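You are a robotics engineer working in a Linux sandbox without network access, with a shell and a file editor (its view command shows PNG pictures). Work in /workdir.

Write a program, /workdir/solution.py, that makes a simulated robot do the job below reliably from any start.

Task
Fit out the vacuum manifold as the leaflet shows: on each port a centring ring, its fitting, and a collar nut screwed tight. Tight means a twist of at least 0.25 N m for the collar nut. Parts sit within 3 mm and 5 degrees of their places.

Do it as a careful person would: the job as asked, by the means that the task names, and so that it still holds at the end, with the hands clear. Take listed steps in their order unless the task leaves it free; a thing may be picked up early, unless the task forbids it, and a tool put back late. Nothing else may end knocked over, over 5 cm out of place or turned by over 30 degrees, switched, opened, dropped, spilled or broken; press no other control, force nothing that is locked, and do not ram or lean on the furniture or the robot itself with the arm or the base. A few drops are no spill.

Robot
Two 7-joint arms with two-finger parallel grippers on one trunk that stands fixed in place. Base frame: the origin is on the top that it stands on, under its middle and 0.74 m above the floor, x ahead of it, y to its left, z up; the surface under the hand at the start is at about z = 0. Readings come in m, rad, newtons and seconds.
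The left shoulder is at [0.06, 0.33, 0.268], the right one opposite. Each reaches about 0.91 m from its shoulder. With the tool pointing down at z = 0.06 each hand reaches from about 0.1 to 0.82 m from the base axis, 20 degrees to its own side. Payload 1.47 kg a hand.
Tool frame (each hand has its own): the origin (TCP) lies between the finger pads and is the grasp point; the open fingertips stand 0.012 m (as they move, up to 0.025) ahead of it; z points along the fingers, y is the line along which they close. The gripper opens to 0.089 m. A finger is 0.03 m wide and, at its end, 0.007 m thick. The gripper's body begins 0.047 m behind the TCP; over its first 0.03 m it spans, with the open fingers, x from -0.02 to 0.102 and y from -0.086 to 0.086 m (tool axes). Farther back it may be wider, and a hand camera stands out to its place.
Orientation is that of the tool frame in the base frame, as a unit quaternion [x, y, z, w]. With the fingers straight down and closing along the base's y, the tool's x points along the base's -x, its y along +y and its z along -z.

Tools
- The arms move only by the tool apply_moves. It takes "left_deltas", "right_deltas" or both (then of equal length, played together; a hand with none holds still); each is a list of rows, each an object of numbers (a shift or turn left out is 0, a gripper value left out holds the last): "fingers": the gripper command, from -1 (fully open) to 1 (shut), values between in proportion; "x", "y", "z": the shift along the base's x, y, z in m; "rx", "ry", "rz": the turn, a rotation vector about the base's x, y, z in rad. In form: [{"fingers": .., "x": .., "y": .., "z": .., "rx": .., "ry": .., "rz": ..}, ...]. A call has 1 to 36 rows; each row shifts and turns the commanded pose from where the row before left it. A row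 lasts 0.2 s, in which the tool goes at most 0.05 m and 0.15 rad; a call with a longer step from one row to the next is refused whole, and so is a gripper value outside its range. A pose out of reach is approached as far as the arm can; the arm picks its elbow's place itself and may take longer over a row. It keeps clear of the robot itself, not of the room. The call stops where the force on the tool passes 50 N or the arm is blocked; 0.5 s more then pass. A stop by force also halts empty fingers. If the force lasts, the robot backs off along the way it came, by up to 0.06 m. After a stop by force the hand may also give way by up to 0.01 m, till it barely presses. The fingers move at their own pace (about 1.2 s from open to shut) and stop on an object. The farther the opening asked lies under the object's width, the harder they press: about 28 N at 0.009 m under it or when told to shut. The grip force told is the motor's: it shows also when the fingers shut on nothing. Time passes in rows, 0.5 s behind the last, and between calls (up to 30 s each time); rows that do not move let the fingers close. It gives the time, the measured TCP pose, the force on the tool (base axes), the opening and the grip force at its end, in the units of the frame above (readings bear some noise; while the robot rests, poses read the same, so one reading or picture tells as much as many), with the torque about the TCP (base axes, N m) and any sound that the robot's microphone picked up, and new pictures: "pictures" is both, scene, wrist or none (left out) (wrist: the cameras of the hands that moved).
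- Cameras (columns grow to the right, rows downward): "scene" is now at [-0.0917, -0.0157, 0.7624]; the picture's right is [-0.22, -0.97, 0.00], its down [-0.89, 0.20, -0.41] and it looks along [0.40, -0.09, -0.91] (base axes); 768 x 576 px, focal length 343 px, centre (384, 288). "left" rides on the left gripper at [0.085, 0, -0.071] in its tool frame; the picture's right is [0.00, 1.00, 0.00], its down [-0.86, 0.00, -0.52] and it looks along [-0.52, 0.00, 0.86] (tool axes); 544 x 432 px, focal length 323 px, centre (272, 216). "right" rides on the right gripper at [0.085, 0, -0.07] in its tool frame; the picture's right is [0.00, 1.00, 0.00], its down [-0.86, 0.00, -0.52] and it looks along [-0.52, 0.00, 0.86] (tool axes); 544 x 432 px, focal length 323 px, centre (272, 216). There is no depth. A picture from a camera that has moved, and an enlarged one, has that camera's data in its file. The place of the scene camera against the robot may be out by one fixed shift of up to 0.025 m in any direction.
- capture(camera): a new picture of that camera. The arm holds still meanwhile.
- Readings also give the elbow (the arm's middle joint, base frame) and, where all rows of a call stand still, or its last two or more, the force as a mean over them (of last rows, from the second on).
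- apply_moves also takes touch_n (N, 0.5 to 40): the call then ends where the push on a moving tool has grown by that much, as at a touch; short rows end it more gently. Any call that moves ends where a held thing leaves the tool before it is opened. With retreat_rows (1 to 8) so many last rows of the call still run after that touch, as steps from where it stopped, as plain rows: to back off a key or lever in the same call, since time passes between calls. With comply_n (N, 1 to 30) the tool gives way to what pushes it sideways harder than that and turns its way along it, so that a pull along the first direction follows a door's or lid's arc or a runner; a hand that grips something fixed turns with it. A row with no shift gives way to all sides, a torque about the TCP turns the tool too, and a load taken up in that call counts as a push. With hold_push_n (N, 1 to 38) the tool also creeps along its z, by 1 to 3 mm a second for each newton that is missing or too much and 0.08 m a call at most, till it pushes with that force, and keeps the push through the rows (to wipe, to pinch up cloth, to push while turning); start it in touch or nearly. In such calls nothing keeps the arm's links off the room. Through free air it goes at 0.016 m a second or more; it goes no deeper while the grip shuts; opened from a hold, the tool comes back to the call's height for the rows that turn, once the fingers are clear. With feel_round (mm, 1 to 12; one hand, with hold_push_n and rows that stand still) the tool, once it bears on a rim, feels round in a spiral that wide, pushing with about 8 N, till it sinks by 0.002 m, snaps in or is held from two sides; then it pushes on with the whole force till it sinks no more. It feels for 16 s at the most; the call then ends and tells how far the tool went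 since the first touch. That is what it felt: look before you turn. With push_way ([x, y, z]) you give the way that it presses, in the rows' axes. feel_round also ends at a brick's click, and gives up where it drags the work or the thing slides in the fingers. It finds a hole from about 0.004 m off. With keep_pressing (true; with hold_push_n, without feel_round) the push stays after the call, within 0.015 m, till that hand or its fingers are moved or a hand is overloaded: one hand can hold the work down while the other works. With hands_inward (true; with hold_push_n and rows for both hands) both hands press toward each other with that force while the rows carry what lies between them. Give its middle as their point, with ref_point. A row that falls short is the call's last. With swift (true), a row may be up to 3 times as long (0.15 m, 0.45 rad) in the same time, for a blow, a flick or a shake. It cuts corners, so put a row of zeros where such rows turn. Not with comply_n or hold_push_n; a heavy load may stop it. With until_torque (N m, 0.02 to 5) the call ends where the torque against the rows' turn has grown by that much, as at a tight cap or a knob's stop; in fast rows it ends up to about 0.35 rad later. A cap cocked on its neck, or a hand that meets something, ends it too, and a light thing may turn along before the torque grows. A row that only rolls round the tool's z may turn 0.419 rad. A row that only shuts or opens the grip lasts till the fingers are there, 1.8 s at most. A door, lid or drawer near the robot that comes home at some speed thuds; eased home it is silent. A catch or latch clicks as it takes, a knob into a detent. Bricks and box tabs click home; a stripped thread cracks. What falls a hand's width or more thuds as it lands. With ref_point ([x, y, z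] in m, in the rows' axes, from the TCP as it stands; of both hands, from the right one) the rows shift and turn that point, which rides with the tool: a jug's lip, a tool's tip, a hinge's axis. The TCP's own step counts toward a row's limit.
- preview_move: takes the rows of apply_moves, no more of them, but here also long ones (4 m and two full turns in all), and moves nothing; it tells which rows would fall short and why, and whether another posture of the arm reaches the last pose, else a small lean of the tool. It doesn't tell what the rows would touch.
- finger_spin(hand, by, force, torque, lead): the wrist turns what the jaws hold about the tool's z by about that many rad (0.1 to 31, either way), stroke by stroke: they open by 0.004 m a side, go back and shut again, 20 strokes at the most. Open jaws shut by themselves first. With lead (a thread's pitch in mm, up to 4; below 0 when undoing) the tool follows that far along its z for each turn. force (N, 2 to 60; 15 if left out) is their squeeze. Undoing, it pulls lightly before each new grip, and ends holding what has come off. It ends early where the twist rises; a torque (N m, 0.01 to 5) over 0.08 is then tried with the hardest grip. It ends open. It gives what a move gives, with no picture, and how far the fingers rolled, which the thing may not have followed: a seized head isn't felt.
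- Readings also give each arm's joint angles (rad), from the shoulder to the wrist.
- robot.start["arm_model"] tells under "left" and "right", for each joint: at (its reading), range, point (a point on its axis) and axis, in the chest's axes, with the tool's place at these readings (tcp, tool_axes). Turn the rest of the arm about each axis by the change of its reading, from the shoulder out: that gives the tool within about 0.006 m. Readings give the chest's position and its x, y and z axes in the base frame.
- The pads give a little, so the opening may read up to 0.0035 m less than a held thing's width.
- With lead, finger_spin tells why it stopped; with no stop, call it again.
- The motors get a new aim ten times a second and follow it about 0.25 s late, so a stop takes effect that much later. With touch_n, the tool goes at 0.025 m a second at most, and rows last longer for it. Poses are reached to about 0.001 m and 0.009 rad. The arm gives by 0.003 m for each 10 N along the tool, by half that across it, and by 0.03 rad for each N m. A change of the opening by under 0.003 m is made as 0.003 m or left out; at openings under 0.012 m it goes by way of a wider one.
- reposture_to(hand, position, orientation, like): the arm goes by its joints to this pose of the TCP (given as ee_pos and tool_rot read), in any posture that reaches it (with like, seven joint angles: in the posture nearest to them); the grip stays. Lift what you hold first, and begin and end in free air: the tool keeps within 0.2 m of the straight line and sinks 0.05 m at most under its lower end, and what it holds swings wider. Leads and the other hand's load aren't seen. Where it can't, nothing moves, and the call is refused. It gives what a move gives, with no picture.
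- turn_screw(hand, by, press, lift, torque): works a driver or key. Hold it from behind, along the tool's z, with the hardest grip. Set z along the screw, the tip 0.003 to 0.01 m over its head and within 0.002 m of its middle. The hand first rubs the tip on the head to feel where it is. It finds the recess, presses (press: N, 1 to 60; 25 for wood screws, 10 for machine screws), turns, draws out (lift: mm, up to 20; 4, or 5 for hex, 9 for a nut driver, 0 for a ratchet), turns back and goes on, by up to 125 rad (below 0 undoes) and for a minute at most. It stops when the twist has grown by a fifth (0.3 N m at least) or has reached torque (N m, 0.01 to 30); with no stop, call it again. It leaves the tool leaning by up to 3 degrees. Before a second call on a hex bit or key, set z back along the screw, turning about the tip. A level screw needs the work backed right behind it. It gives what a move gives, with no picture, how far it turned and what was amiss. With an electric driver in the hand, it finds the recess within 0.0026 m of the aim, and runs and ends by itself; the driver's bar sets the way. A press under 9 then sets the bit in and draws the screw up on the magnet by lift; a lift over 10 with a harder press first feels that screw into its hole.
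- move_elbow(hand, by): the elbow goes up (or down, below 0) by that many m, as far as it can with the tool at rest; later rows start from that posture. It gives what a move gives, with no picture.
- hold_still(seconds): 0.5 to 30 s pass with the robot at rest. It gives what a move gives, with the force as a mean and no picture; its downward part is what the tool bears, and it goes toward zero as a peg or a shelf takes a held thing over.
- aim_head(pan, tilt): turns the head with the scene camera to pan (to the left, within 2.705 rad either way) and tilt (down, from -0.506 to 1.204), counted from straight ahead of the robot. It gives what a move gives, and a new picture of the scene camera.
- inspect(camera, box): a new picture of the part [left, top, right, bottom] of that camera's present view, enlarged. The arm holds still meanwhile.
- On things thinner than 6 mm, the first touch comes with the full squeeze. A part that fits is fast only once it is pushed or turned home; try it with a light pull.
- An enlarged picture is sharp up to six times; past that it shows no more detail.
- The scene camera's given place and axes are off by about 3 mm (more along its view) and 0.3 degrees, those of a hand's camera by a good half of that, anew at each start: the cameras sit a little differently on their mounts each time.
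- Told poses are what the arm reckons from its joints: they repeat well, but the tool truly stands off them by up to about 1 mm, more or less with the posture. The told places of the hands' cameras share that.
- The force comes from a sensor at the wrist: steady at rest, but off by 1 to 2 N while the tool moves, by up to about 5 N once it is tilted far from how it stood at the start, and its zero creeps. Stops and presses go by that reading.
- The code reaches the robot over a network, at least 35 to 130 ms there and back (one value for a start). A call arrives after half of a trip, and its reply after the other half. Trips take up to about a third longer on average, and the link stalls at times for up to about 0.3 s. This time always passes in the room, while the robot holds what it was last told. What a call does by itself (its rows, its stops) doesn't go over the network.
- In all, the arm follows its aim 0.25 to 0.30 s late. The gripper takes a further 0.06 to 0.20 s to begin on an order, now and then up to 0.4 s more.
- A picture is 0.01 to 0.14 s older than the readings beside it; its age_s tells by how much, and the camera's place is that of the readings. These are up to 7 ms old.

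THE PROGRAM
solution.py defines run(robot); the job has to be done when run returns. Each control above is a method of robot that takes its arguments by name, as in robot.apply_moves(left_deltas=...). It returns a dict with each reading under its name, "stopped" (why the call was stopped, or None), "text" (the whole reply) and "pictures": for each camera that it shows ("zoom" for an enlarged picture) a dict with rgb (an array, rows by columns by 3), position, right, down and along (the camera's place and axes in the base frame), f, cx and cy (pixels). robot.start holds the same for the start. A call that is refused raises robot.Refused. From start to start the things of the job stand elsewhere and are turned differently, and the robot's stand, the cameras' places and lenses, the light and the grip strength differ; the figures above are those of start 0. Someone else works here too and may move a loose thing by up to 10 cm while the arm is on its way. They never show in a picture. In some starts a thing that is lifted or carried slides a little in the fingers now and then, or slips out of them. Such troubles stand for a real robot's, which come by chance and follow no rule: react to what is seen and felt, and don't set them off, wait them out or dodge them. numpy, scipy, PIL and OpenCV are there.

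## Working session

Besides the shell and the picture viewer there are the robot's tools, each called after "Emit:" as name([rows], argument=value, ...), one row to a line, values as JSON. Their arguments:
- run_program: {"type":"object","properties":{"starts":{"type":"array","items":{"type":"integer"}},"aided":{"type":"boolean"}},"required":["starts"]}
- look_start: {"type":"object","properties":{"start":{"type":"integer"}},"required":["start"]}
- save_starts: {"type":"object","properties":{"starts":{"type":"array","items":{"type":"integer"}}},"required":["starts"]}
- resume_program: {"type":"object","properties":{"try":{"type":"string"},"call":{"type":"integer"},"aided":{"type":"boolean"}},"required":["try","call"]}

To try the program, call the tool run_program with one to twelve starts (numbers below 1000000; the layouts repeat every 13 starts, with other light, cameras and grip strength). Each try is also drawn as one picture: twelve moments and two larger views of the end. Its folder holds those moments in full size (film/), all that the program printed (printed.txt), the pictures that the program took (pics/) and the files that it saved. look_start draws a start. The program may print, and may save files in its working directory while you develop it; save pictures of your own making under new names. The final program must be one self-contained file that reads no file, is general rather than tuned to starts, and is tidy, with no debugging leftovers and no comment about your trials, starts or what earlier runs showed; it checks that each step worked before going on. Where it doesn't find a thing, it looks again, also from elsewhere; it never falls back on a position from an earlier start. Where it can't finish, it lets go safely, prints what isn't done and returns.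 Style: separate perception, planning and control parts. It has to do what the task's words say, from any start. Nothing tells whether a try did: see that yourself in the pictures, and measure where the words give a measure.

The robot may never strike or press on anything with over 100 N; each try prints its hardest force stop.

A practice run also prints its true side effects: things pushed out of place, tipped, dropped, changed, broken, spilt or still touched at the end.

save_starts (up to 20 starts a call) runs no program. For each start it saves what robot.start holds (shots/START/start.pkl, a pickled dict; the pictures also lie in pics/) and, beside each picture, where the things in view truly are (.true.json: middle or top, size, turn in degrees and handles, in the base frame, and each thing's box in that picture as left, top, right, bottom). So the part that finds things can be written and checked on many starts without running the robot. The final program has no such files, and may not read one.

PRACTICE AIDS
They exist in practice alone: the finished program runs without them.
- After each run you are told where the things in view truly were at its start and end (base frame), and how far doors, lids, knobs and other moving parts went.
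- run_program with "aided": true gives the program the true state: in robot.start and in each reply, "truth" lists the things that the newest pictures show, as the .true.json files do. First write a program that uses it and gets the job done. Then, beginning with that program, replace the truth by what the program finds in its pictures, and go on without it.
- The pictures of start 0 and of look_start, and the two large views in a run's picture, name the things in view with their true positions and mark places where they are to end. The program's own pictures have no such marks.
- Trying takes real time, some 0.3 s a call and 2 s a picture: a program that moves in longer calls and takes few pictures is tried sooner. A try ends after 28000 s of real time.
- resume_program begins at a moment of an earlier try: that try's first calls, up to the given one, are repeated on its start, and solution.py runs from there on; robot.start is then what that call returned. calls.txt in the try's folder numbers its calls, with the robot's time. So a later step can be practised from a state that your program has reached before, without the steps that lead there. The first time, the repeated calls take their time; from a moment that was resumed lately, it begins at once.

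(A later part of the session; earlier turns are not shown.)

View /workdir/view/a.png

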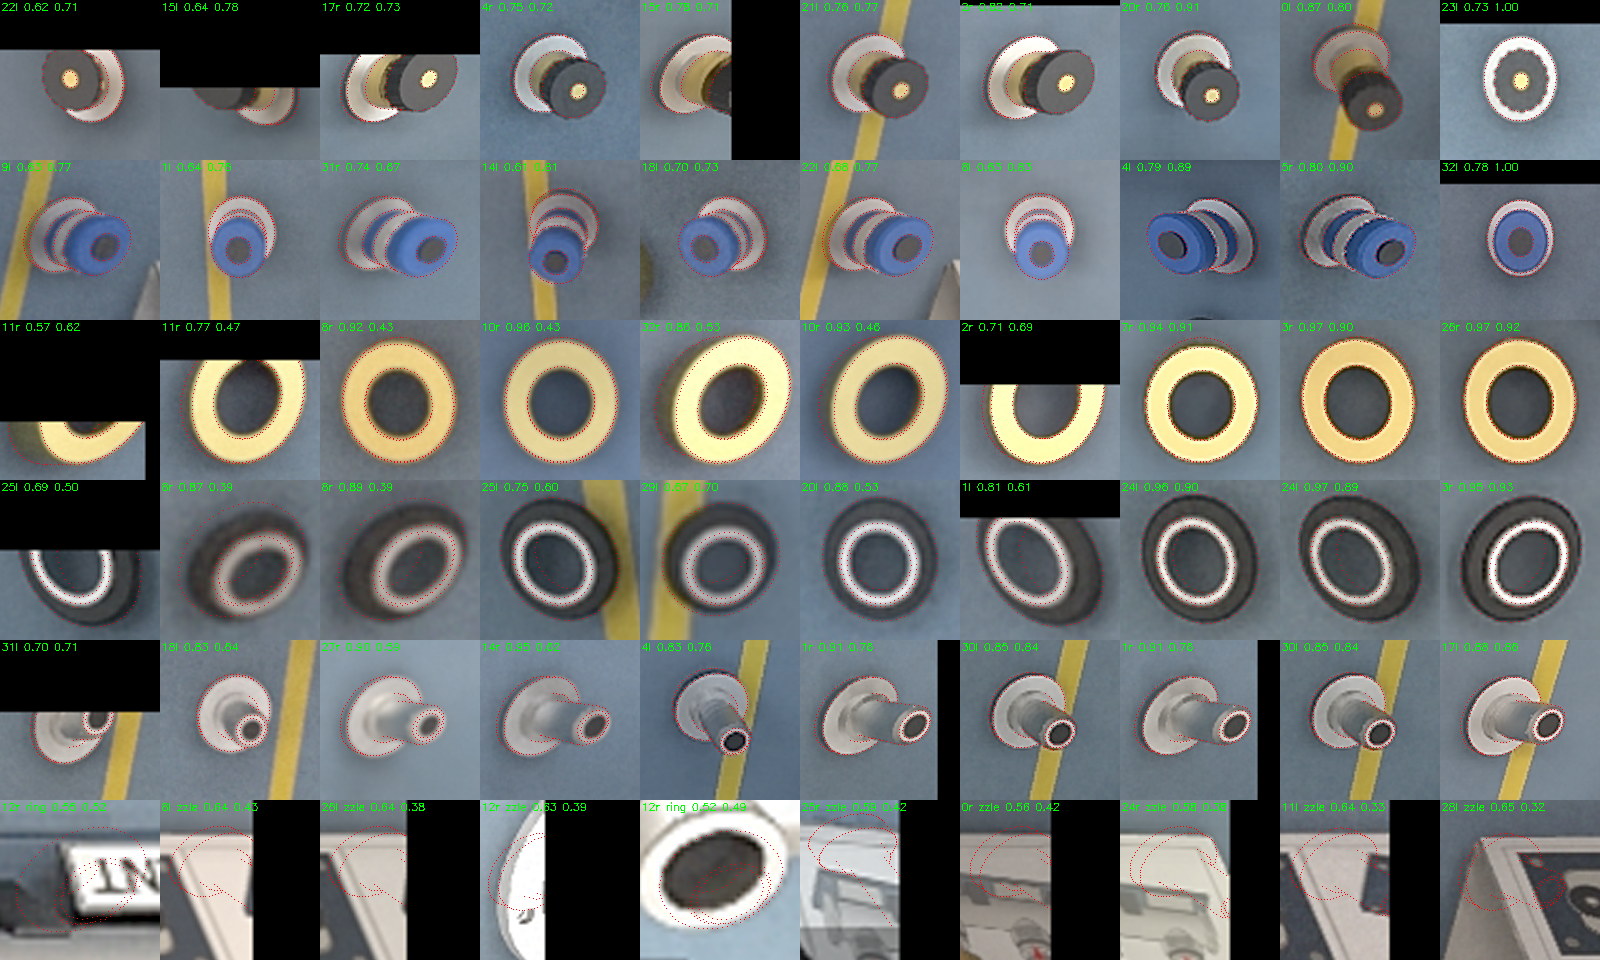

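```bash
cd /workdir && ls -la . src dev runs && cat src/p0_geometry.py
```

```text
.:
total 48
drwxr-xr-x  9 agent agent 4096 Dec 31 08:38 .
drwxr-xr-x 22 root  root  4096 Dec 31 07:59 ..
drwxr-xr-x  2 agent agent 4096 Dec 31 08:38 dev
-rw-r--r--  1 agent agent  563 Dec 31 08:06 mont.py
drwxr-xr-x  2 agent agent 4096 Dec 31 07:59 pics
drwxr-xr-x  8 agent agent 4096 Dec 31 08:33 runs
drwxr-xr-x 35 agent agent 4096 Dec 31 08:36 shots
-rw-r--r--  1 agent agent 4229 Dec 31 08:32 solution.py
drwxr-xr-x  2 agent agent 4096 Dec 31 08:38 src
drwxr-xr-x  3 agent agent 4096 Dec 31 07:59 start0
drwxr-xr-x  2 agent agent 4096 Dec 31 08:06 view

dev:
total 44
drwxr-xr-x 2 agent agent 4096 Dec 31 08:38 .
drwxr-xr-x 9 agent agent 4096 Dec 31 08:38 ..
-rw-r--r-- 1 agent agent 2617 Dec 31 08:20 base.py
-rw-r--r-- 1 agent agent 1139 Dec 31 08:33 kin.py
-rw-r--r-- 1 agent agent 1590 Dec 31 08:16 m1.py
-rw-r--r-- 1 agent agent 2314 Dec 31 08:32 m2.py
-rw-r--r-- 1 agent agent  551 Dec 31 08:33 m3.py
-rw-r--r-- 1 agent agent 1177 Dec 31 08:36 m4.py
-rw-r--r-- 1 agent agent 2064 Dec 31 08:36 m5.py
-rw-r--r-- 1 agent agent 2840 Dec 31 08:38 t1.py
-rw-r--r-- 1 agent agent 1208 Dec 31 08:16 vis.py

runs:
total 32
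drwxr-xr-x 8 agent agent 4096 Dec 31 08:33 .
drwxr-xr-x 9 agent agent 4096 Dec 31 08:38 ..
drwxr-xr-x 3 agent agent 4096 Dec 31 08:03 002_start12
drwxr-xr-x 4 agent agent 4096 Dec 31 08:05 003_start0
drwxr-xr-x 4 agent agent 4096 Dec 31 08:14 004_start0
drwxr-xr-x 4 agent agent 4096 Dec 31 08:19 005_start0
drwxr-xr-x 4 agent agent 4096 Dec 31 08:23 006_start0
drwxr-xr-x 4 agent agent 4096 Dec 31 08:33 007_start9

src:
total 36
drwxr-xr-x 2 agent agent  4096 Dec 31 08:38 .
drwxr-xr-x 9 agent agent  4096 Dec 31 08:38 ..
-rw-r--r-- 1 agent agent  9413 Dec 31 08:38 p0_geometry.py
-rw-r--r-- 1 agent agent 13994 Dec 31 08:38 p1_perception.py
"""Fit out the vacuum manifold: a centring ring, a fitting and a tight collar nut on each port.

The file has five parts: geometry, perception, planning, control and the job itself.
Lengths are in metres and angles in radians, but part outlines are in millimetres.
"""
import itertools
from dataclasses import dataclass, field
from functools import cached_property

import cv2
import numpy as np
from scipy import ndimage
from scipy.optimize import least_squares
from scipy.spatial.transform import Rotation

# ======================================================================================
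# Geometry: poses, the parts and the gripper
# ======================================================================================

X, Y, Z = np.eye(3)


def turn(vector):
    return Rotation.from_rotvec(vector).as_matrix()


def rotation_vector(matrix):
    return Rotation.from_matrix(matrix).as_rotvec()


def norm(vectors):
    return np.linalg.norm(vectors, axis=-1)


def unit(vectors):
    return vectors / np.maximum(norm(vectors), 1e-12)[..., None]


def wrap(angle):
    return (angle + np.pi) % (2 * np.pi) - np.pi


def heading(angle):
    return np.stack([np.cos(angle), np.sin(angle), np.zeros_like(angle)], -1)


def bearing(vector):
    return np.arctan2(vector[1], vector[0])


def level(vector):
    return vector * (1, 1, 0)


def angle_between(a, b):
    return np.arctan2(norm(np.cross(a, b)), a @ b)


def swing(a, b):
    """The shortest rotation that takes direction a to direction b."""
    axis = np.cross(a, b)
    return turn((unit(axis) if norm(axis) > 1e-9 else X) * angle_between(a, b))


def grid(*axes):
    return np.stack(np.meshgrid(*axes, indexing="ij"), -1).reshape(-1, len(axes))


def ramp(values, zero, one):
    return np.clip((values - zero) / (one - zero), 0, 1)


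@dataclass(eq=False)
class Pose:
    p: np.ndarray
    R: np.ndarray = field(default_factory=lambda: np.eye(3))

    def __matmul__(self, other):
        if isinstance(other, Pose):
            return Pose(self.R @ other.p + self.p, self.R @ other.R)
        return other @ self.R.T + self.p

    def inverse(self):
        back = np.linalg.inv(self.R)
        return Pose(-back @ self.p, back)

    def shifted(self, by):
        return Pose(self.p + by, self.R)

    def turned(self, matrix, about):
        return Pose(about + matrix @ (self.p - about), matrix @ self.R)

    @property
    def axis(self):
        return self.R[:, 2]


BENCH, BLACK, BRASS, BLUE, PALE, MIRROR = range(6)


class Shape:
    """A solid of revolution about z with its foot at z = 0.

    Each outline row holds a radius, a height, the finish of the face that runs on to the
    next row, and whether this corner shows as a line even where it is no silhouette.
    `cue` is the finish to search for, `width` the gripped diameter and `grip_height` the
    height that the fingertips come down to.
    """

    def __init__(self, name, cue, width, grip_height, outline):
        self.name, self.cue, self.width, self.grip_height = name, cue, width, grip_height
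        rows = np.array(outline, float)
        self.corners = rows[:, :2] / 1000
        self.sides = np.roll(self.corners, -1, 0) - self.corners
        self.finish, self.creased = rows[:, 2].astype(int), rows[:, 3] > 0
        self.radius, self.height = self.corners.max(0)
        self.middle = Z * self.height / 2
        self.extent = np.hypot(self.radius, self.height / 2)
        spokes = heading(np.linspace(0, 2 * np.pi, 16, endpoint=False))
        outer = cv2.convexHull(self.corners.astype(np.float32))[:, 0]
        self.hull = np.concatenate([spokes * r + Z * z for r, z in outer if r > 0])

    def cast(self, eye, rays):
        """For each ray the multiple of it at which it meets the solid, and the face it meets."""
        (r, z), (dr, dz) = self.corners.T, self.sides.T
        dx, dy, up = rays.T[:, :, None]
        flat = dz == 0
        with np.errstate(all="ignore"):
            slope = dr / dz
            base = r + slope * (eye[2] - z)
            a = dx * dx + dy * dy - (slope * up) ** 2
            b = eye[0] * dx + eye[1] * dy - base * slope * up
            c = eye[0] ** 2 + eye[1] ** 2 - base ** 2
            t = np.where(flat, (z - eye[2]) / up, (-b - np.sign(dz) * np.sqrt(b * b - a * c)) / a)
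            along = np.where(flat, (np.hypot(eye[0] + t * dx, eye[1] + t * dy) - r) / dr,
                             (eye[2] + t * up - z) / dz)
            t = np.where((along >= 0) & (along <= 1) & (t > 0), t, np.inf)
        return t.min(1), t.argmin(1)

    def lines(self, eye, spacing=0.0015):
        """Points on the creases and silhouettes that show from `eye`, and their tangents."""
        normals = unit(self.sides[:, ::-1] * (1, -1))
        points, tangents = [], []
        for k, (r, z) in enumerate(self.corners):
            spokes = heading(np.linspace(0, 2 * np.pi, int(2 * np.pi * r / spacing), endpoint=False))
            sight = np.c_[spokes @ eye - r, np.full(len(spokes), eye[2] - z)]
            shows = self.creased[k] | ((sight @ normals[k] > 0) != (sight @ normals[k - 1] > 0))
            points.append(spokes[shows] * r + Z * z)
            tangents.append(np.cross(Z, spokes[shows]))
            dr, dz = self.sides[k]
            grazing = (r + (eye[2] - z) * dr / dz) / (norm(eye[:2]) + 1e-9) if dz > 0.0025 else 1
            for side in (-1, 1) if abs(grazing) < 1 else ():
                spoke = heading(bearing(eye) + side * np.arccos(grazing))
                foot, edge = spoke * r + Z * z, spoke * dr + Z * dz
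                count = int(norm(np.cross(edge, unit(eye - foot))) / spacing)
                points.append(foot + np.outer((np.arange(count) + 0.5) / max(count, 1), edge))
                tangents.append(np.tile(unit(edge), (count, 1)))
        points, tangents = np.concatenate(points), np.concatenate(tangents)
        reach, _ = self.cast(eye, points - eye)
        seen = (1 - reach) * norm(points - eye) < 0.0005
        return points[seen], tangents[seen]


FLANGE = [(0, 5, MIRROR, 0), (13.8, 5, MIRROR, 0), (13.8, 0, MIRROR, 1), (18, 0, MIRROR, 1),
          (18, 8, PALE, 1), (11, 8, MIRROR, 0)]
RING = Shape("centring ring", BLACK, 0.036, 0.0035, [
    (9.9, 0, PALE, 1), (11.65, 0, MIRROR, 1), (12.6, 1, MIRROR, 0), (12.6, 4, BLACK, 0),
    (16.5, 4, BLACK, 0), (18, 5.5, BLACK, 0), (18, 8.5, BLACK, 0), (16.5, 10, BLACK, 0),
    (12.6, 10, MIRROR, 0), (12.6, 13, MIRROR, 0), (11.65, 14, PALE, 1), (9.9, 14, MIRROR, 1)])
PLUG = Shape("vent plug", BLACK, 0.024, 0.022, FLANGE + [
    (11, 14.5, BRASS, 0), (12, 14.5, BRASS, 1), (12, 31, BRASS, 0), (6, 31, BRASS, 0),
    (6, 34.5, BLACK, 0), (12, 34.5, BLACK, 0), (12, 47, BLACK, 0), (3, 47, BRASS, 1),
    (0, 47, MIRROR, 0)])
SENSOR = Shape("vacuum sensor", BLUE, 0.027, 0.024, FLANGE + [
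    (11, 14.5, BLUE, 0), (12.4, 14.5, BLUE, 0), (13.4, 15.5, BLUE, 0), (13.4, 26.5, PALE, 1),
    (13.4, 37, BLUE, 1), (13.4, 48.5, BLUE, 0), (11.9, 50, BLUE, 0), (6, 50, BLACK, 1),
    (6, 52.5, BLACK, 0), (0, 52.5, MIRROR, 0)])
NOZZLE = Shape("hose nozzle", PALE, 0.016, 0.022, FLANGE + [
    (11, 14.5, PALE, 0), (8, 14.5, MIRROR, 0), (8.2, 46.5, MIRROR, 0), (6.5, 48.5, PALE, 1),
    (5.1, 48.5, BLACK, 1), (0, 48.5, MIRROR, 0)])
NUT = Shape("collar nut", BRASS, 0.050, 0.007, [
    (22, 0, BRASS, 1), (24.3, 0, BRASS, 1), (25, 0.8, BRASS, 0), (25, 25.2, BRASS, 0),
    (24.3, 26, BRASS, 1), (15, 26, MIRROR, 1), (15, 23, BRASS, 0), (22, 23, MIRROR, 0)])
PORT = Shape("port", BLACK, 0.040, 0.0, [
    (0, 0, MIRROR, 0), (20, 0, MIRROR, 0), (20, 15, MIRROR, 0), (19, 16, PALE, 1),
    (13.8, 16, BLACK, 1), (13.8, 1, BLACK, 0), (0, 1, MIRROR, 0)])

FITTINGS = (PLUG, SENSOR, NOZZLE)
PORT_NAMES = ("VENT", "GAUGE", "HOSE")  # from left to right as one faces the labels
PORT_SPACING = 0.090
PORT_TOP = 0.076
# The height of each part's foot over the bench when it is home.
SEAT = {PORT: PORT_TOP - PORT.height, RING: 0.072, PLUG: 0.082, SENSOR: 0.082, NOZZLE: 0.082,
        NUT: 0.067}
THREAD_PITCH = 0.002
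THREAD_LENGTH = 0.006

FULL_OPENING = 0.089
FINGER_HALF_WIDTH = 0.015


def fingertip(opening):
    """How far the fingertips stand ahead of the TCP; they swing forward as they shut."""
    return np.interp(opening, (0.022, 0.036, 0.049, 0.067, 0.089),
                     (0.025, 0.0241, 0.0228, 0.0194, 0.012))


def finger_boxes(opening):
    """Low and high corners, in the tool frame, of the boxes round the fingers and their links."""
    tip, inner, half = fingertip(opening), opening / 2, FINGER_HALF_WIDTH + 0.0005
    one_side = np.array([[(-half, inner, tip - 0.040), (half, inner + 0.007, tip)],
                         [(-0.009, inner, tip - 0.040), (0.009, inner + 0.013, tip - 0.008)],
                         [(-0.014, inner, tip - 0.056), (0.014, inner + 0.022, tip - 0.040)],
                         [(-0.014, inner, -0.085), (0.014, 0.053 + 0.75 * inner, tip - 0.056)]])
    return np.concatenate([one_side, one_side * (1, -1, 1)])


BODY_BOXES = np.array([[(-0.026, -0.052, -0.080), (0.026, 0.052, -0.047)],
                       [(-0.034, -0.052, -0.150), (0.034, 0.052, -0.080)],
                       [(-0.040, -0.045, -0.220), (0.040, 0.045, -0.150)],
                       [(-0.058, -0.022, -0.125), (-0.030, 0.022, -0.078)],
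                       [(0.030, -0.006, -0.125), (0.075, 0.006, -0.085)],
                       [(0.070, -0.014, -0.100), (0.108, 0.014, -0.062)]])
```

```bash
cd /workdir && cat src/p1_perception.py
```

```text
# ======================================================================================
# Perception: finding and measuring the round parts in the hand cameras' pictures
# ======================================================================================

def log_colours(rgb):
    """Lightness, warmth and greenness; exposure and colour cast only add constants to them."""
    r, g, b = np.moveaxis(np.log(rgb + 4), -1, 0)
    return np.stack([(r + g + b) / 3, r - b, g - (r + b) / 2], -1)


def bench_colour(rgb):
    """The log colour of the blue-grey bench, or None if too little of it shows."""
    small = cv2.resize(rgb.astype(np.float32), None, fx=0.25, fy=0.25, interpolation=cv2.INTER_AREA)
    colours = log_colours(small).reshape(-1, 3)
    light, warm, green = colours.T
    bluish = colours[(warm > -0.65) & (warm < -0.04) & (abs(green - 0.03) < 0.08) & (light > 3.6)]
    if len(bluish) < 0.12 * len(colours):
        return None
    warmth = np.percentile(bluish[:, 1], 12)
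    for _ in range(4):
        alike = bluish[np.argsort(abs(bluish[:, 1] - warmth))[:len(colours) // 10]]
        warmth = np.median(alike[:, 1])
    return np.median(bluish[abs(bluish[:, 1] - warmth) < 0.1], 0)


@dataclass(eq=False)
class Camera:
    """A pinhole camera; the columns of its pose are right, down and along."""
    pose: Pose
    f: float
    centre: np.ndarray
    size: tuple

    def depth(self, points):
        return (points - self.pose.p) @ self.pose.axis

    def project(self, points):
        local = (points - self.pose.p) @ self.pose.R
        return self.centre + self.f * local[..., :2] / np.maximum(local[..., 2:], 1e-3)

    def rays(self, pixels):
        flat = (pixels - self.centre) / self.f
        return flat @ self.pose.R[:, :2].T + self.pose.axis

    def at_height(self, pixels, z):
        rays = self.rays(pixels)
        return self.pose.p + rays * (z - self.pose.p[2]) / np.minimum(rays[..., 2:], -1e-3)

    def cover(self, solids, margin=0):
        """The mask of the pixels that convex solids, each given by its points, take up."""
        mask = np.zeros(self.size, np.uint8)
        for points in solids:
            if self.depth(points).min() > 0.005:
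                outline = cv2.convexHull(np.round(self.project(points)).astype(np.int32))
                cv2.fillConvexPoly(mask, outline, 1)
        return cv2.dilate(mask, np.ones((2 * margin + 1,) * 2, np.uint8)) > 0

    def past_fingers(self, tool, opening):
        """The mask of the pixels that the fingers leave free."""
        boxes = [tool @ grid(*box.T) for box in finger_boxes(opening)]
        return ~self.cover(boxes, int(0.008 * self.f))


def look_up(image, pixels):
    """The image's values at these pixels, zero outside of it."""
    column, row = np.moveaxis(np.round(pixels).astype(int), -1, 0)
    inside = (row >= 0) & (row < image.shape[0]) & (column >= 0) & (column < image.shape[1])
    return image[row * inside, column * inside] * inside


class View:
    """One picture, with the finishes and the edges that show in it."""

    def __init__(self, rgb, camera, bench, open_pixels):
        self.rgb, self.camera, self.bench = rgb.astype(np.float32), camera, bench
        self.open = open_pixels

    @cached_property
    def colours(self):
        return np.moveaxis(log_colours(cv2.GaussianBlur(self.rgb, (0, 0), 0.8)) - self.bench, -1, 0)

    @cached_property
    def finishes(self):
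        """For each finish, how well each pixel agrees with it, from 0 to 1."""
        light, warm, green = self.colours
        brass = ramp(warm + green, 0.55, 0.8) * ramp(green, 0.0, 0.08)
        blue = ramp(warm, -0.2, -0.42)
        plain = (1 - brass) * (1 - blue) * ramp(abs(green), 0.25, 0.15)
        black = ramp(light - np.clip(warm, 0, 0.3), -0.55, -0.85) * plain
        pale = ramp(light + 2 * np.clip(warm, -0.1, 0.3), 0.3, 0.6) * plain
        bench = ramp(abs(warm), 0.24, 0.12) * ramp(abs(green), 0.14, 0.07)
        return {BENCH: bench, BLACK: black, BRASS: brass, BLUE: blue, PALE: pale}

    @cached_property
    def slopes(self):
        fine = log_colours(cv2.GaussianBlur(self.rgb, (0, 0), 0.7) + 40)
        coarse = log_colours(cv2.GaussianBlur(self.rgb, (0, 0), 1.1) + 40)
        channels = np.dstack([fine[..., 0], 0.6 * coarse[..., 1]])
        return np.dstack([cv2.Sobel(channels, cv2.CV_32F, *way, scale=1 / 8) for way in ((1, 0), (0, 1))])

    def contrast(self, pixels, normals):
        """The edge strength at pixels[i, j] across normals[i]."""
        slopes = cv2.remap(self.slopes, pixels.astype(np.float32), None, cv2.INTER_CUBIC)
        return norm(slopes[..., :2] * normals[:, None, :1] + slopes[..., 2:] * normals[:, None, 1:])

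    def nearest_edges(self, pixels, normals, reach):
        """How far along each normal the likeliest edge lies; NaN where there is none in reach."""
        offsets = np.arange(-np.ceil(reach) - 1, np.ceil(reach) + 1.1, 0.5)
        profile = self.contrast(pixels[:, None] + offsets[:, None] * normals[:, None], normals)
        before, here, after = profile[:, :-2], profile[:, 1:-1], profile[:, 2:]
        peaks = (here > before) & (here >= after) & (here > 0.018)
        merit = peaks * np.sqrt(here) * np.exp(-(offsets[1:-1] / reach) ** 2)
        best = np.arange(len(pixels)), merit.argmax(1)
        bend = np.minimum(before[best] - 2 * here[best] + after[best], -1e-9)
        found = offsets[1:-1][best[1]] + 0.25 * (before[best] - after[best]) / bend
        return np.where(peaks[best], found, np.nan)

    def bare_bench(self, known):
        """The mask of the pixels that show the bench, its tape, or only the known solids on it."""
        light, warm, green = self.colours
        mat = (abs(warm - 0.2) < 0.2) & (green > 0.12) & (green < 0.35) & (light > -0.8)
        top = ((self.finishes[BENCH] > 0.5) & (light > -1.0) & (light < 0.45)) | mat
        top = ndimage.median_filter(top.astype(np.uint8), 5) > 0
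        labels, _ = ndimage.label(ndimage.binary_opening(top, iterations=2))
        top = (np.bincount(labels.ravel())[labels] > 1500) & (labels > 0)
        tape = ndimage.binary_dilation(self.finishes[BRASS] > 0.3) & ndimage.binary_dilation(top, iterations=12)
        bare = (top | tape | self.camera.cover(known, 5)).astype(np.uint8)
        return (cv2.morphologyEx(bare, cv2.MORPH_CLOSE, np.ones((7, 7), np.uint8)) > 0) & self.open


@dataclass(eq=False)
class Part:
    """A part as seen: `likeness` rates its colours and `support` its edges, each from 0 to 1."""
    shape: Shape
    pose: Pose
    likeness: float = 1.0
    support: float = 1.0

    @property
    def middle(self):
        return self.pose @ self.shape.middle

    @property
    def hull(self):
        return self.pose @ self.shape.hull

    @property
    def tilt(self):
        return angle_between(self.pose.axis, Z)

    @property
    def merit(self):
        return self.likeness + self.support


class Template:
    """The finishes that a shape in some pose would show to a camera, as points in space."""

    def __init__(self, camera, shape, pose, on_bench, cells=28):
        middle, back = pose @ shape.middle, pose.inverse()
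        across = swing(Z, middle - camera.pose.p)[:, :2]
        steps = np.linspace(-1.25, 1.25, cells) * shape.extent
        rays = middle + grid(steps, steps) @ across.T - camera.pose.p
        reach, face = shape.cast(back @ camera.pose.p, rays @ back.R.T)
        hit = np.isfinite(reach)
        finish = np.where(hit, shape.finish[face], MIRROR)
        if on_bench:
            gap = ndimage.distance_transform_edt(~hit.reshape(cells, cells)).ravel()
            finish[(gap > 1) & (gap < 3.5)] = BENCH
        points = camera.pose.p + rays * np.where(hit, reach, 1)[:, None]
        self.groups = {f: points[finish == f] for f in range(MIRROR) if np.sum(finish == f) > 2}
        self.anchor = self.groups.get(shape.cue, points[hit]).mean(0)

    def likeness(self, view, shifts):
        """How well the picture agrees with the template at each of these shifts."""
        total = weights = 0
        for finish, points in self.groups.items():
            pixels = view.camera.project(points + shifts[:, None])
            seen = look_up(view.open, pixels)
            agreement = np.where(seen, look_up(view.finishes[finish], pixels), 0.45).mean(1)
            weight = min(len(points), 60) ** 0.5
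            total, weights = total + weight * np.log(agreement + 0.05), weights + weight
        return np.exp(total / weights) - 0.05


def traced(view, shape, pose):
    """The shape's lines as the view should show them: points, their pixels and pixel normals."""
    points, tangents = shape.lines(pose.inverse() @ view.camera.pose.p)
    pixels = view.camera.project(pose @ points)
    along = unit(view.camera.project(pose @ (points + 1e-4 * tangents)) - pixels)
    seen = look_up(view.open, pixels)
    return (pose @ points)[seen], pixels[seen], along[seen, ::-1] * (1, -1), seen.mean()


def fit_edges(view, shape, pose, slack, axes=np.eye(3), search=0.003):
    """Move the pose until the shape's lines lie on the picture's edges.

    `slack` tells how far the pose may be off along and about the columns of `axes`, and the
    lines are first sought within `search` along the two loosest of them.
    Gives the pose and the share of the lines that found an edge.
    """
    camera, slack = view.camera, np.array(slack)
    points, pixels, normals, share = traced(view, shape, pose)
    if share < 0.35:
        return pose, 0.0
    scale = camera.f / camera.depth(pose @ shape.middle)
    steps = np.linspace(-search, search, 2 * int(np.clip(search * scale, 3, 14)) + 1)
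    shifts = np.zeros((len(steps) ** 2, 3))
    shifts[:, np.argsort(-slack[:3], kind="stable")[:2]] = grid(steps, steps)
    every = len(points) // 120 + 1
    strength = view.contrast(camera.project(points[::every, None] + shifts @ axes.T), normals[::every])
    merit = np.sqrt(strength).mean(0) * (1 - 0.04 * norm(shifts / slack[:3]) ** 2)
    change = np.r_[shifts[merit.argmax()], 0, 0, 0]
    pose = pose.shifted(axes @ change[:3])
    for reach in np.maximum(np.array([1.5, 1.2, 0.9, 0.7, 0.5, 0.5]) * 1e-3 * scale, 1.2):
        points, pixels, normals, share = traced(view, shape, pose)
        if share < 0.35:
            return pose, 0.0
        misses = np.nan_to_num(view.nearest_edges(pixels, normals, reach), nan=1e3)
        middle = pose @ shape.middle
        motions = [*axes.T, *(np.cross(axis, points - middle) for axis in axes.T)]
        slopes = np.stack([np.sum((camera.project(points + 1e-5 * motion) - pixels) * normals, 1)
                           for motion in motions], 1) / 1e-5
        weights = 0.3 / (1 + (misses / (0.7 * reach)) ** 2) ** 2
        step = np.linalg.solve((slopes.T * weights) @ slopes + np.diag(slack ** -2),
                               (slopes.T * weights) @ misses - change / slack ** 2)
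        change += step
        pose = pose.turned(turn(axes @ step[3:]), middle).shifted(axes @ step[:3])
    return pose, float(np.mean(abs(misses - slopes @ step) < max(0.7, 0.0004 * scale)))


def resting(shape, axis):
    """The shape with its axis this way and its middle over the origin, touching the bench."""
    pose = Pose(np.zeros(3), swing(Z, axis))
    return pose.shifted(-level(pose @ shape.middle) - Z * (pose @ shape.hull)[:, 2].min())


def blobs(view, finish, height, limit=14):
    """Pixels at the middles of part-sized patches of a finish."""
    camera, cell = view.camera, 0.003
    span = 1.5 * (camera.pose.p[2] - height)
    steps = np.arange(-span, span, cell)
    pixels = camera.project(level(camera.pose.p) + grid(steps, steps, [height])).reshape(len(steps), -1, 2)
    plan = look_up(view.finishes[finish] * view.open, pixels).astype(np.float32)
    size = 0.016 if finish == BRASS else 0.011
    response = cv2.GaussianBlur(plan, (0, 0), size / cell) - 0.8 * cv2.GaussianBlur(plan, (0, 0), 2.2 * size / cell)
    peaks = (response == ndimage.maximum_filter(response, 7)) & (response > 0.13)
    return pixels[peaks][np.argsort(-response[peaks])[:limit]]


def place_on_blob(view, shape, pose, pixel, on_bench):
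    """Slide the pose level to where the shape best explains the blob; gives it and its likeness."""
    camera = view.camera
    middle = pose @ shape.middle
    pose = pose.shifted(camera.at_height(pixel, middle[2]) - middle)
    template = Template(camera, shape, pose, on_bench)
    shift = camera.at_height(pixel, template.anchor[2]) - template.anchor
    for step in (0.003, 0.001):
        shifts = shift + grid(*[step * np.arange(-3, 4)] * 2, [0])
        likeness = template.likeness(view, shifts)
        shift = shifts[likeness.argmax()]
        if likeness.max() < 0.35:
            break
    return pose.shifted(shift), float(likeness.max())


STANDING = (0.01, 0.01, 0.001, 0.005, 0.005, 1e-6)


def find_standing(view, shape, foot=0.0):
    """All upright parts of this shape with their feet at this height."""
    found = []
    for pixel in blobs(view, shape.cue, foot + shape.height / 2):
        pose, likeness = place_on_blob(view, shape, Pose(Z * foot), pixel, on_bench=foot == 0)
        if likeness > 0.5:
            pose, support = fit_edges(view, shape, pose, STANDING)
            part = Part(shape, upright_at(view, shape, pose, foot), likeness, support)
            if support > 0.4 and part.merit > 1.2:
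                found.append(part)
    return distinct(found)


def upright_at(view, shape, pose, foot):
    """The upright pose with its foot at this height that lies on the same line of sight."""
    pixel = view.camera.project(pose @ shape.middle)
    return Pose(view.camera.at_height(pixel, foot + shape.height / 2) - shape.middle)


def distinct(parts):
    """The best of each bunch of parts that claim the same room."""
    kept = []
    for part in sorted(parts, key=lambda part: -part.merit):
        if all(norm(part.middle - other.middle) > 0.03 for other in kept):
            kept.append(part)
    return kept
```

```bash
cd /workdir && cat dev/base.py dev/kin.py dev/t1.py
```

```text
import numpy as np, pickle
from scipy.spatial.transform import Rotation as Rot
DOWN=np.diag([-1.,1,-1])
def ori(yaw,pitch=0.):
    return Rot.from_euler('z',yaw).as_matrix()@DOWN@Rot.from_euler('y',pitch).as_matrix()
class B:
    def __init__(s,robot):
        s.r=robot; s.last=robot.start; s.log=[]
    def call(s,name,**k):
        r=getattr(s.r,name)(**k)
        if 'left_ee_pos' in r: s.last=r
        if r.get('pictures'):
            for c,p in r['pictures'].items():
                s.log.append(dict(cam=k.get('camera',c),kind=c,pic=p,state={a:b for a,b in s.last.items() if a not in('pictures','text')}))
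        if r.get('stopped'): print('  STOP',name,r['stopped'])
        return r
    def pos(s,h): return np.array(s.last[h+'_ee_pos'])
    def R(s,h): return Rot.from_quat(s.last[h+'_tool_rot']).as_matrix()
    def st(s,h,tag=''):
        l=s.last
        print(tag,l['time_s'],l[h+'_ee_pos'],l[h+'_tool_rot'],'F',l[h+'_ft_force'],'M',l[h+'_moment'],'op',l[h+'_opening'],l[h+'_gripper_force'],'q',l[h+'_joint angles'])
    def go(s,h,p=None,R=None,f=None,step=0.04,**k):
        d=np.zeros(3) if p is None else np.array(p)-s.pos(h)
        w=np.zeros(3) if R is None else Rot.from_matrix(R@s.R(h).T).as_rotvec()
        n=int(max(1,np.ceil(np.linalg.norm(d)/step),np.ceil(np.linalg.norm(w)/0.14)))
        row=dict(zip(('x','y','z','rx','ry','rz'),map(float,np.r_[d,w]/n)))
        if f is not None: row['fingers']=f
        return s.call('apply_moves',**{h+'_deltas':[row]*n},**k)
    def grip(s,h,f): return s.call('apply_moves',**{h+'_deltas':[{'fingers':f}]})
    def cap(s,c): return s.call('capture',camera=c)['pictures'][c]
    def zoom(s,c,pic,P,rad):
        d=np.array(P)-pic['position']; z=d@pic['along']
        u=pic['cx']+pic['f']*(d@pic['right'])/z; v=pic['cy']+pic['f']*(d@pic['down'])/z; r=pic['f']*rad/z
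        H,W=pic['rgb'].shape[:2]
        box=[int(max(0,u-r*1.26)),int(max(0,v-r)),int(min(W,u+r*1.26)),int(min(H,v+r))]
        return s.call('inspect',camera=c,box=box)['pictures']['zoom']
    def save(s): pickle.dump(s.log,open('log.pkl','wb'))
    def fine(s,h,p,R,tol=0.0002):
        for i in range(4):
            s.go(h,p,R); e=s.pos(h)-p
            print('   fine',np.round(e*1000,1),np.round(Rot.from_matrix(R@s.R(h).T).as_rotvec()*1000))
            if np.linalg.norm(e[:2])<tol: break
    def tr(s,h,near):
        s.cap(h)
        r=s.r.capture(camera=h)
        print('  TRUTH',[(t['name'],t['centre'],t['yaw'],t['tilt'],t['foot_top_z']) for t in r.get('truth',[]) if np.linalg.norm(np.array(t['centre'][:2])-near[:2])<0.03])
def fg(w): return float(1-2*w/0.0889)
class Kin:
    def __init__(s,model,chest):
        s.at=np.array(model['at']); s.lo,s.hi=np.array(model['range']).T
        s.point=np.array(model['point'])+chest; s.axis=np.array(model['axis']); s.axis/=np.linalg.norm(s.axis,axis=1)[:,None]
        s.tcp=np.array(model['tcp'])+chest; s.tool=Rot.from_matrix(np.array(model['tool_axes']).T).as_matrix()
    def fk(s,q):
        T=Rot.from_rotvec(s.axis*(q-s.at)[:,None]).as_matrix()
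        R=np.eye(3); t=np.zeros(3); P=[];A=[]
        for i in range(7):
            P.append(R@s.point[i]+t); A.append(R@s.axis[i])
            t=t+R@(s.point[i]-T[i]@s.point[i]); R=R@T[i]
        return R@s.tcp+t,R@s.tool,np.array(P),np.array(A)
    def ik(s,p,Rt,q,n=60,hold=None):
        q=np.array(q,float)
        for k in range(n):
            x,R,P,A=s.fk(q); e=np.r_[p-x,0.3*Rot.from_matrix(Rt@R.T).as_rotvec()]
            if np.linalg.norm(e)<1e-4: return q
            J=np.r_[np.cross(A,x-P).T,0.3*A.T]
            if hold is not None: J[:,hold]=0
            d=J.T@np.linalg.solve(J@J.T+1e-4*np.eye(6),e); d*=min(1,0.4/abs(d).max())
            q=np.clip(q+d,s.lo,s.hi)
        return None
import sys,json,pickle,time
exec(open('src/p0_geometry.py').read()+open('src/p1_perception.py').read().replace('part.merit > 1.2','part.merit > 0.9').replace('support > 0.4','support > 0.2'))
def mkview(p,tool,op,bench=None):
    cam=Camera(Pose(np.array(p['position']),Rotation.from_matrix(np.c_[p['right'],p['down'],p['along']]).as_matrix()),p['f'],np.array([p['cx'],p['cy']])-.5,p['rgb'].shape[:2])
    b=bench_colour(p['rgb']) if bench is None else bench
    return View(p['rgb'],cam,b,cam.past_fingers(tool,op))
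def crop(v,part,n=160,txt=''):
    u=v.camera.project(part.middle); r=v.camera.f*part.shape.extent*1.3/v.camera.depth(part.middle); k=2*r/n
    im=cv2.warpAffine((v.rgb*(0.6+0.4*v.open[...,None])).astype(np.uint8),np.array([[k,0,u[0]-r],[0,k,u[1]-r]]),(n,n),flags=cv2.WARP_INVERSE_MAP|cv2.INTER_CUBIC)
    im=(255*(im/255.)**.7).astype(np.uint8)
    for q in (traced(v,part.shape,part.pose)[1]-u+r)/k:
        if 0<=q.min() and q.max()<n-1: im[int(round(q[1])),int(round(q[0]))]=(255,0,0)
    cv2.putText(im,txt+' %.2f %.2f'%(part.likeness,part.support),(1,10),0,0.35,(0,255,0)); return im
def tile(ims,cols,out):
    h=max(i.shape[0] for i in ims); w=max(i.shape[1] for i in ims); rows=-(-len(ims)//cols)
    M=np.zeros((rows*h,cols*w,3),np.uint8)
    for k,i in enumerate(ims): M[k//cols*h:k//cols*h+i.shape[0],k%cols*w:k%cols*w+i.shape[1]]=i
    cv2.imwrite(out,M[...,::-1])
if __name__=='__main__':
  good={};bad=[];t0=time.time();n=0;st={}
  for s in range(33):
    d=pickle.load(open(f'shots/{s}/start.pkl','rb'))
    for c in('left','right'):
        v=mkview(d['pictures'][c],Pose(np.array(d[c+'_ee_pos']),Rotation.from_quat(d[c+'_tool_rot']).as_matrix()),0.089)
        if v.bench is None: print('nobench',s,c); continue
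        T=json.load(open(f'shots/{s}/pics/000_{c}.true.json'))['things']; n+=1
        for sh in (RING,PLUG,SENSOR,NOZZLE,NUT):
            F=find_standing(v,sh); tt=[np.array(t['centre']) for t in T if t['name']==sh.name]
            for f in F:
                e=min([norm(f.middle-t) for t in tt]+[1])
                if e<0.01: good.setdefault(sh.name,[]).append((f.merit,crop(v,f,txt=f'{s}{c[0]}'))); st.setdefault(sh.name,[]).append((f.likeness,f.support,f.merit,e*1000))
                else: bad.append((f.merit,crop(v,f,txt=f'{s}{c[0]} '+sh.name[-4:])))
            for t in tt:
                if look_up(v.open,v.camera.project(sh.hull+level(t))).all() and not any(norm(f.middle-t)<0.01 for f in F): print('miss',s,c,sh.name,t)
  print((time.time()-t0)/n)
  for k,x in st.items(): print(k,len(x),np.percentile(x,[0,10,50,100],axis=0).round(2).T.tolist())
  ims=[]
  for k,x in good.items(): x.sort(key=lambda a:a[0]); x=x[:7]+x[-3:]; ims+=[a[1] for a in x]+[x[0][1]*0]*(10-len(x))
  bad.sort(key=lambda a:-a[0]); print(len(bad))
  tile(ims+[b[1] for b in bad[:10]],10,'view/a.png')
```

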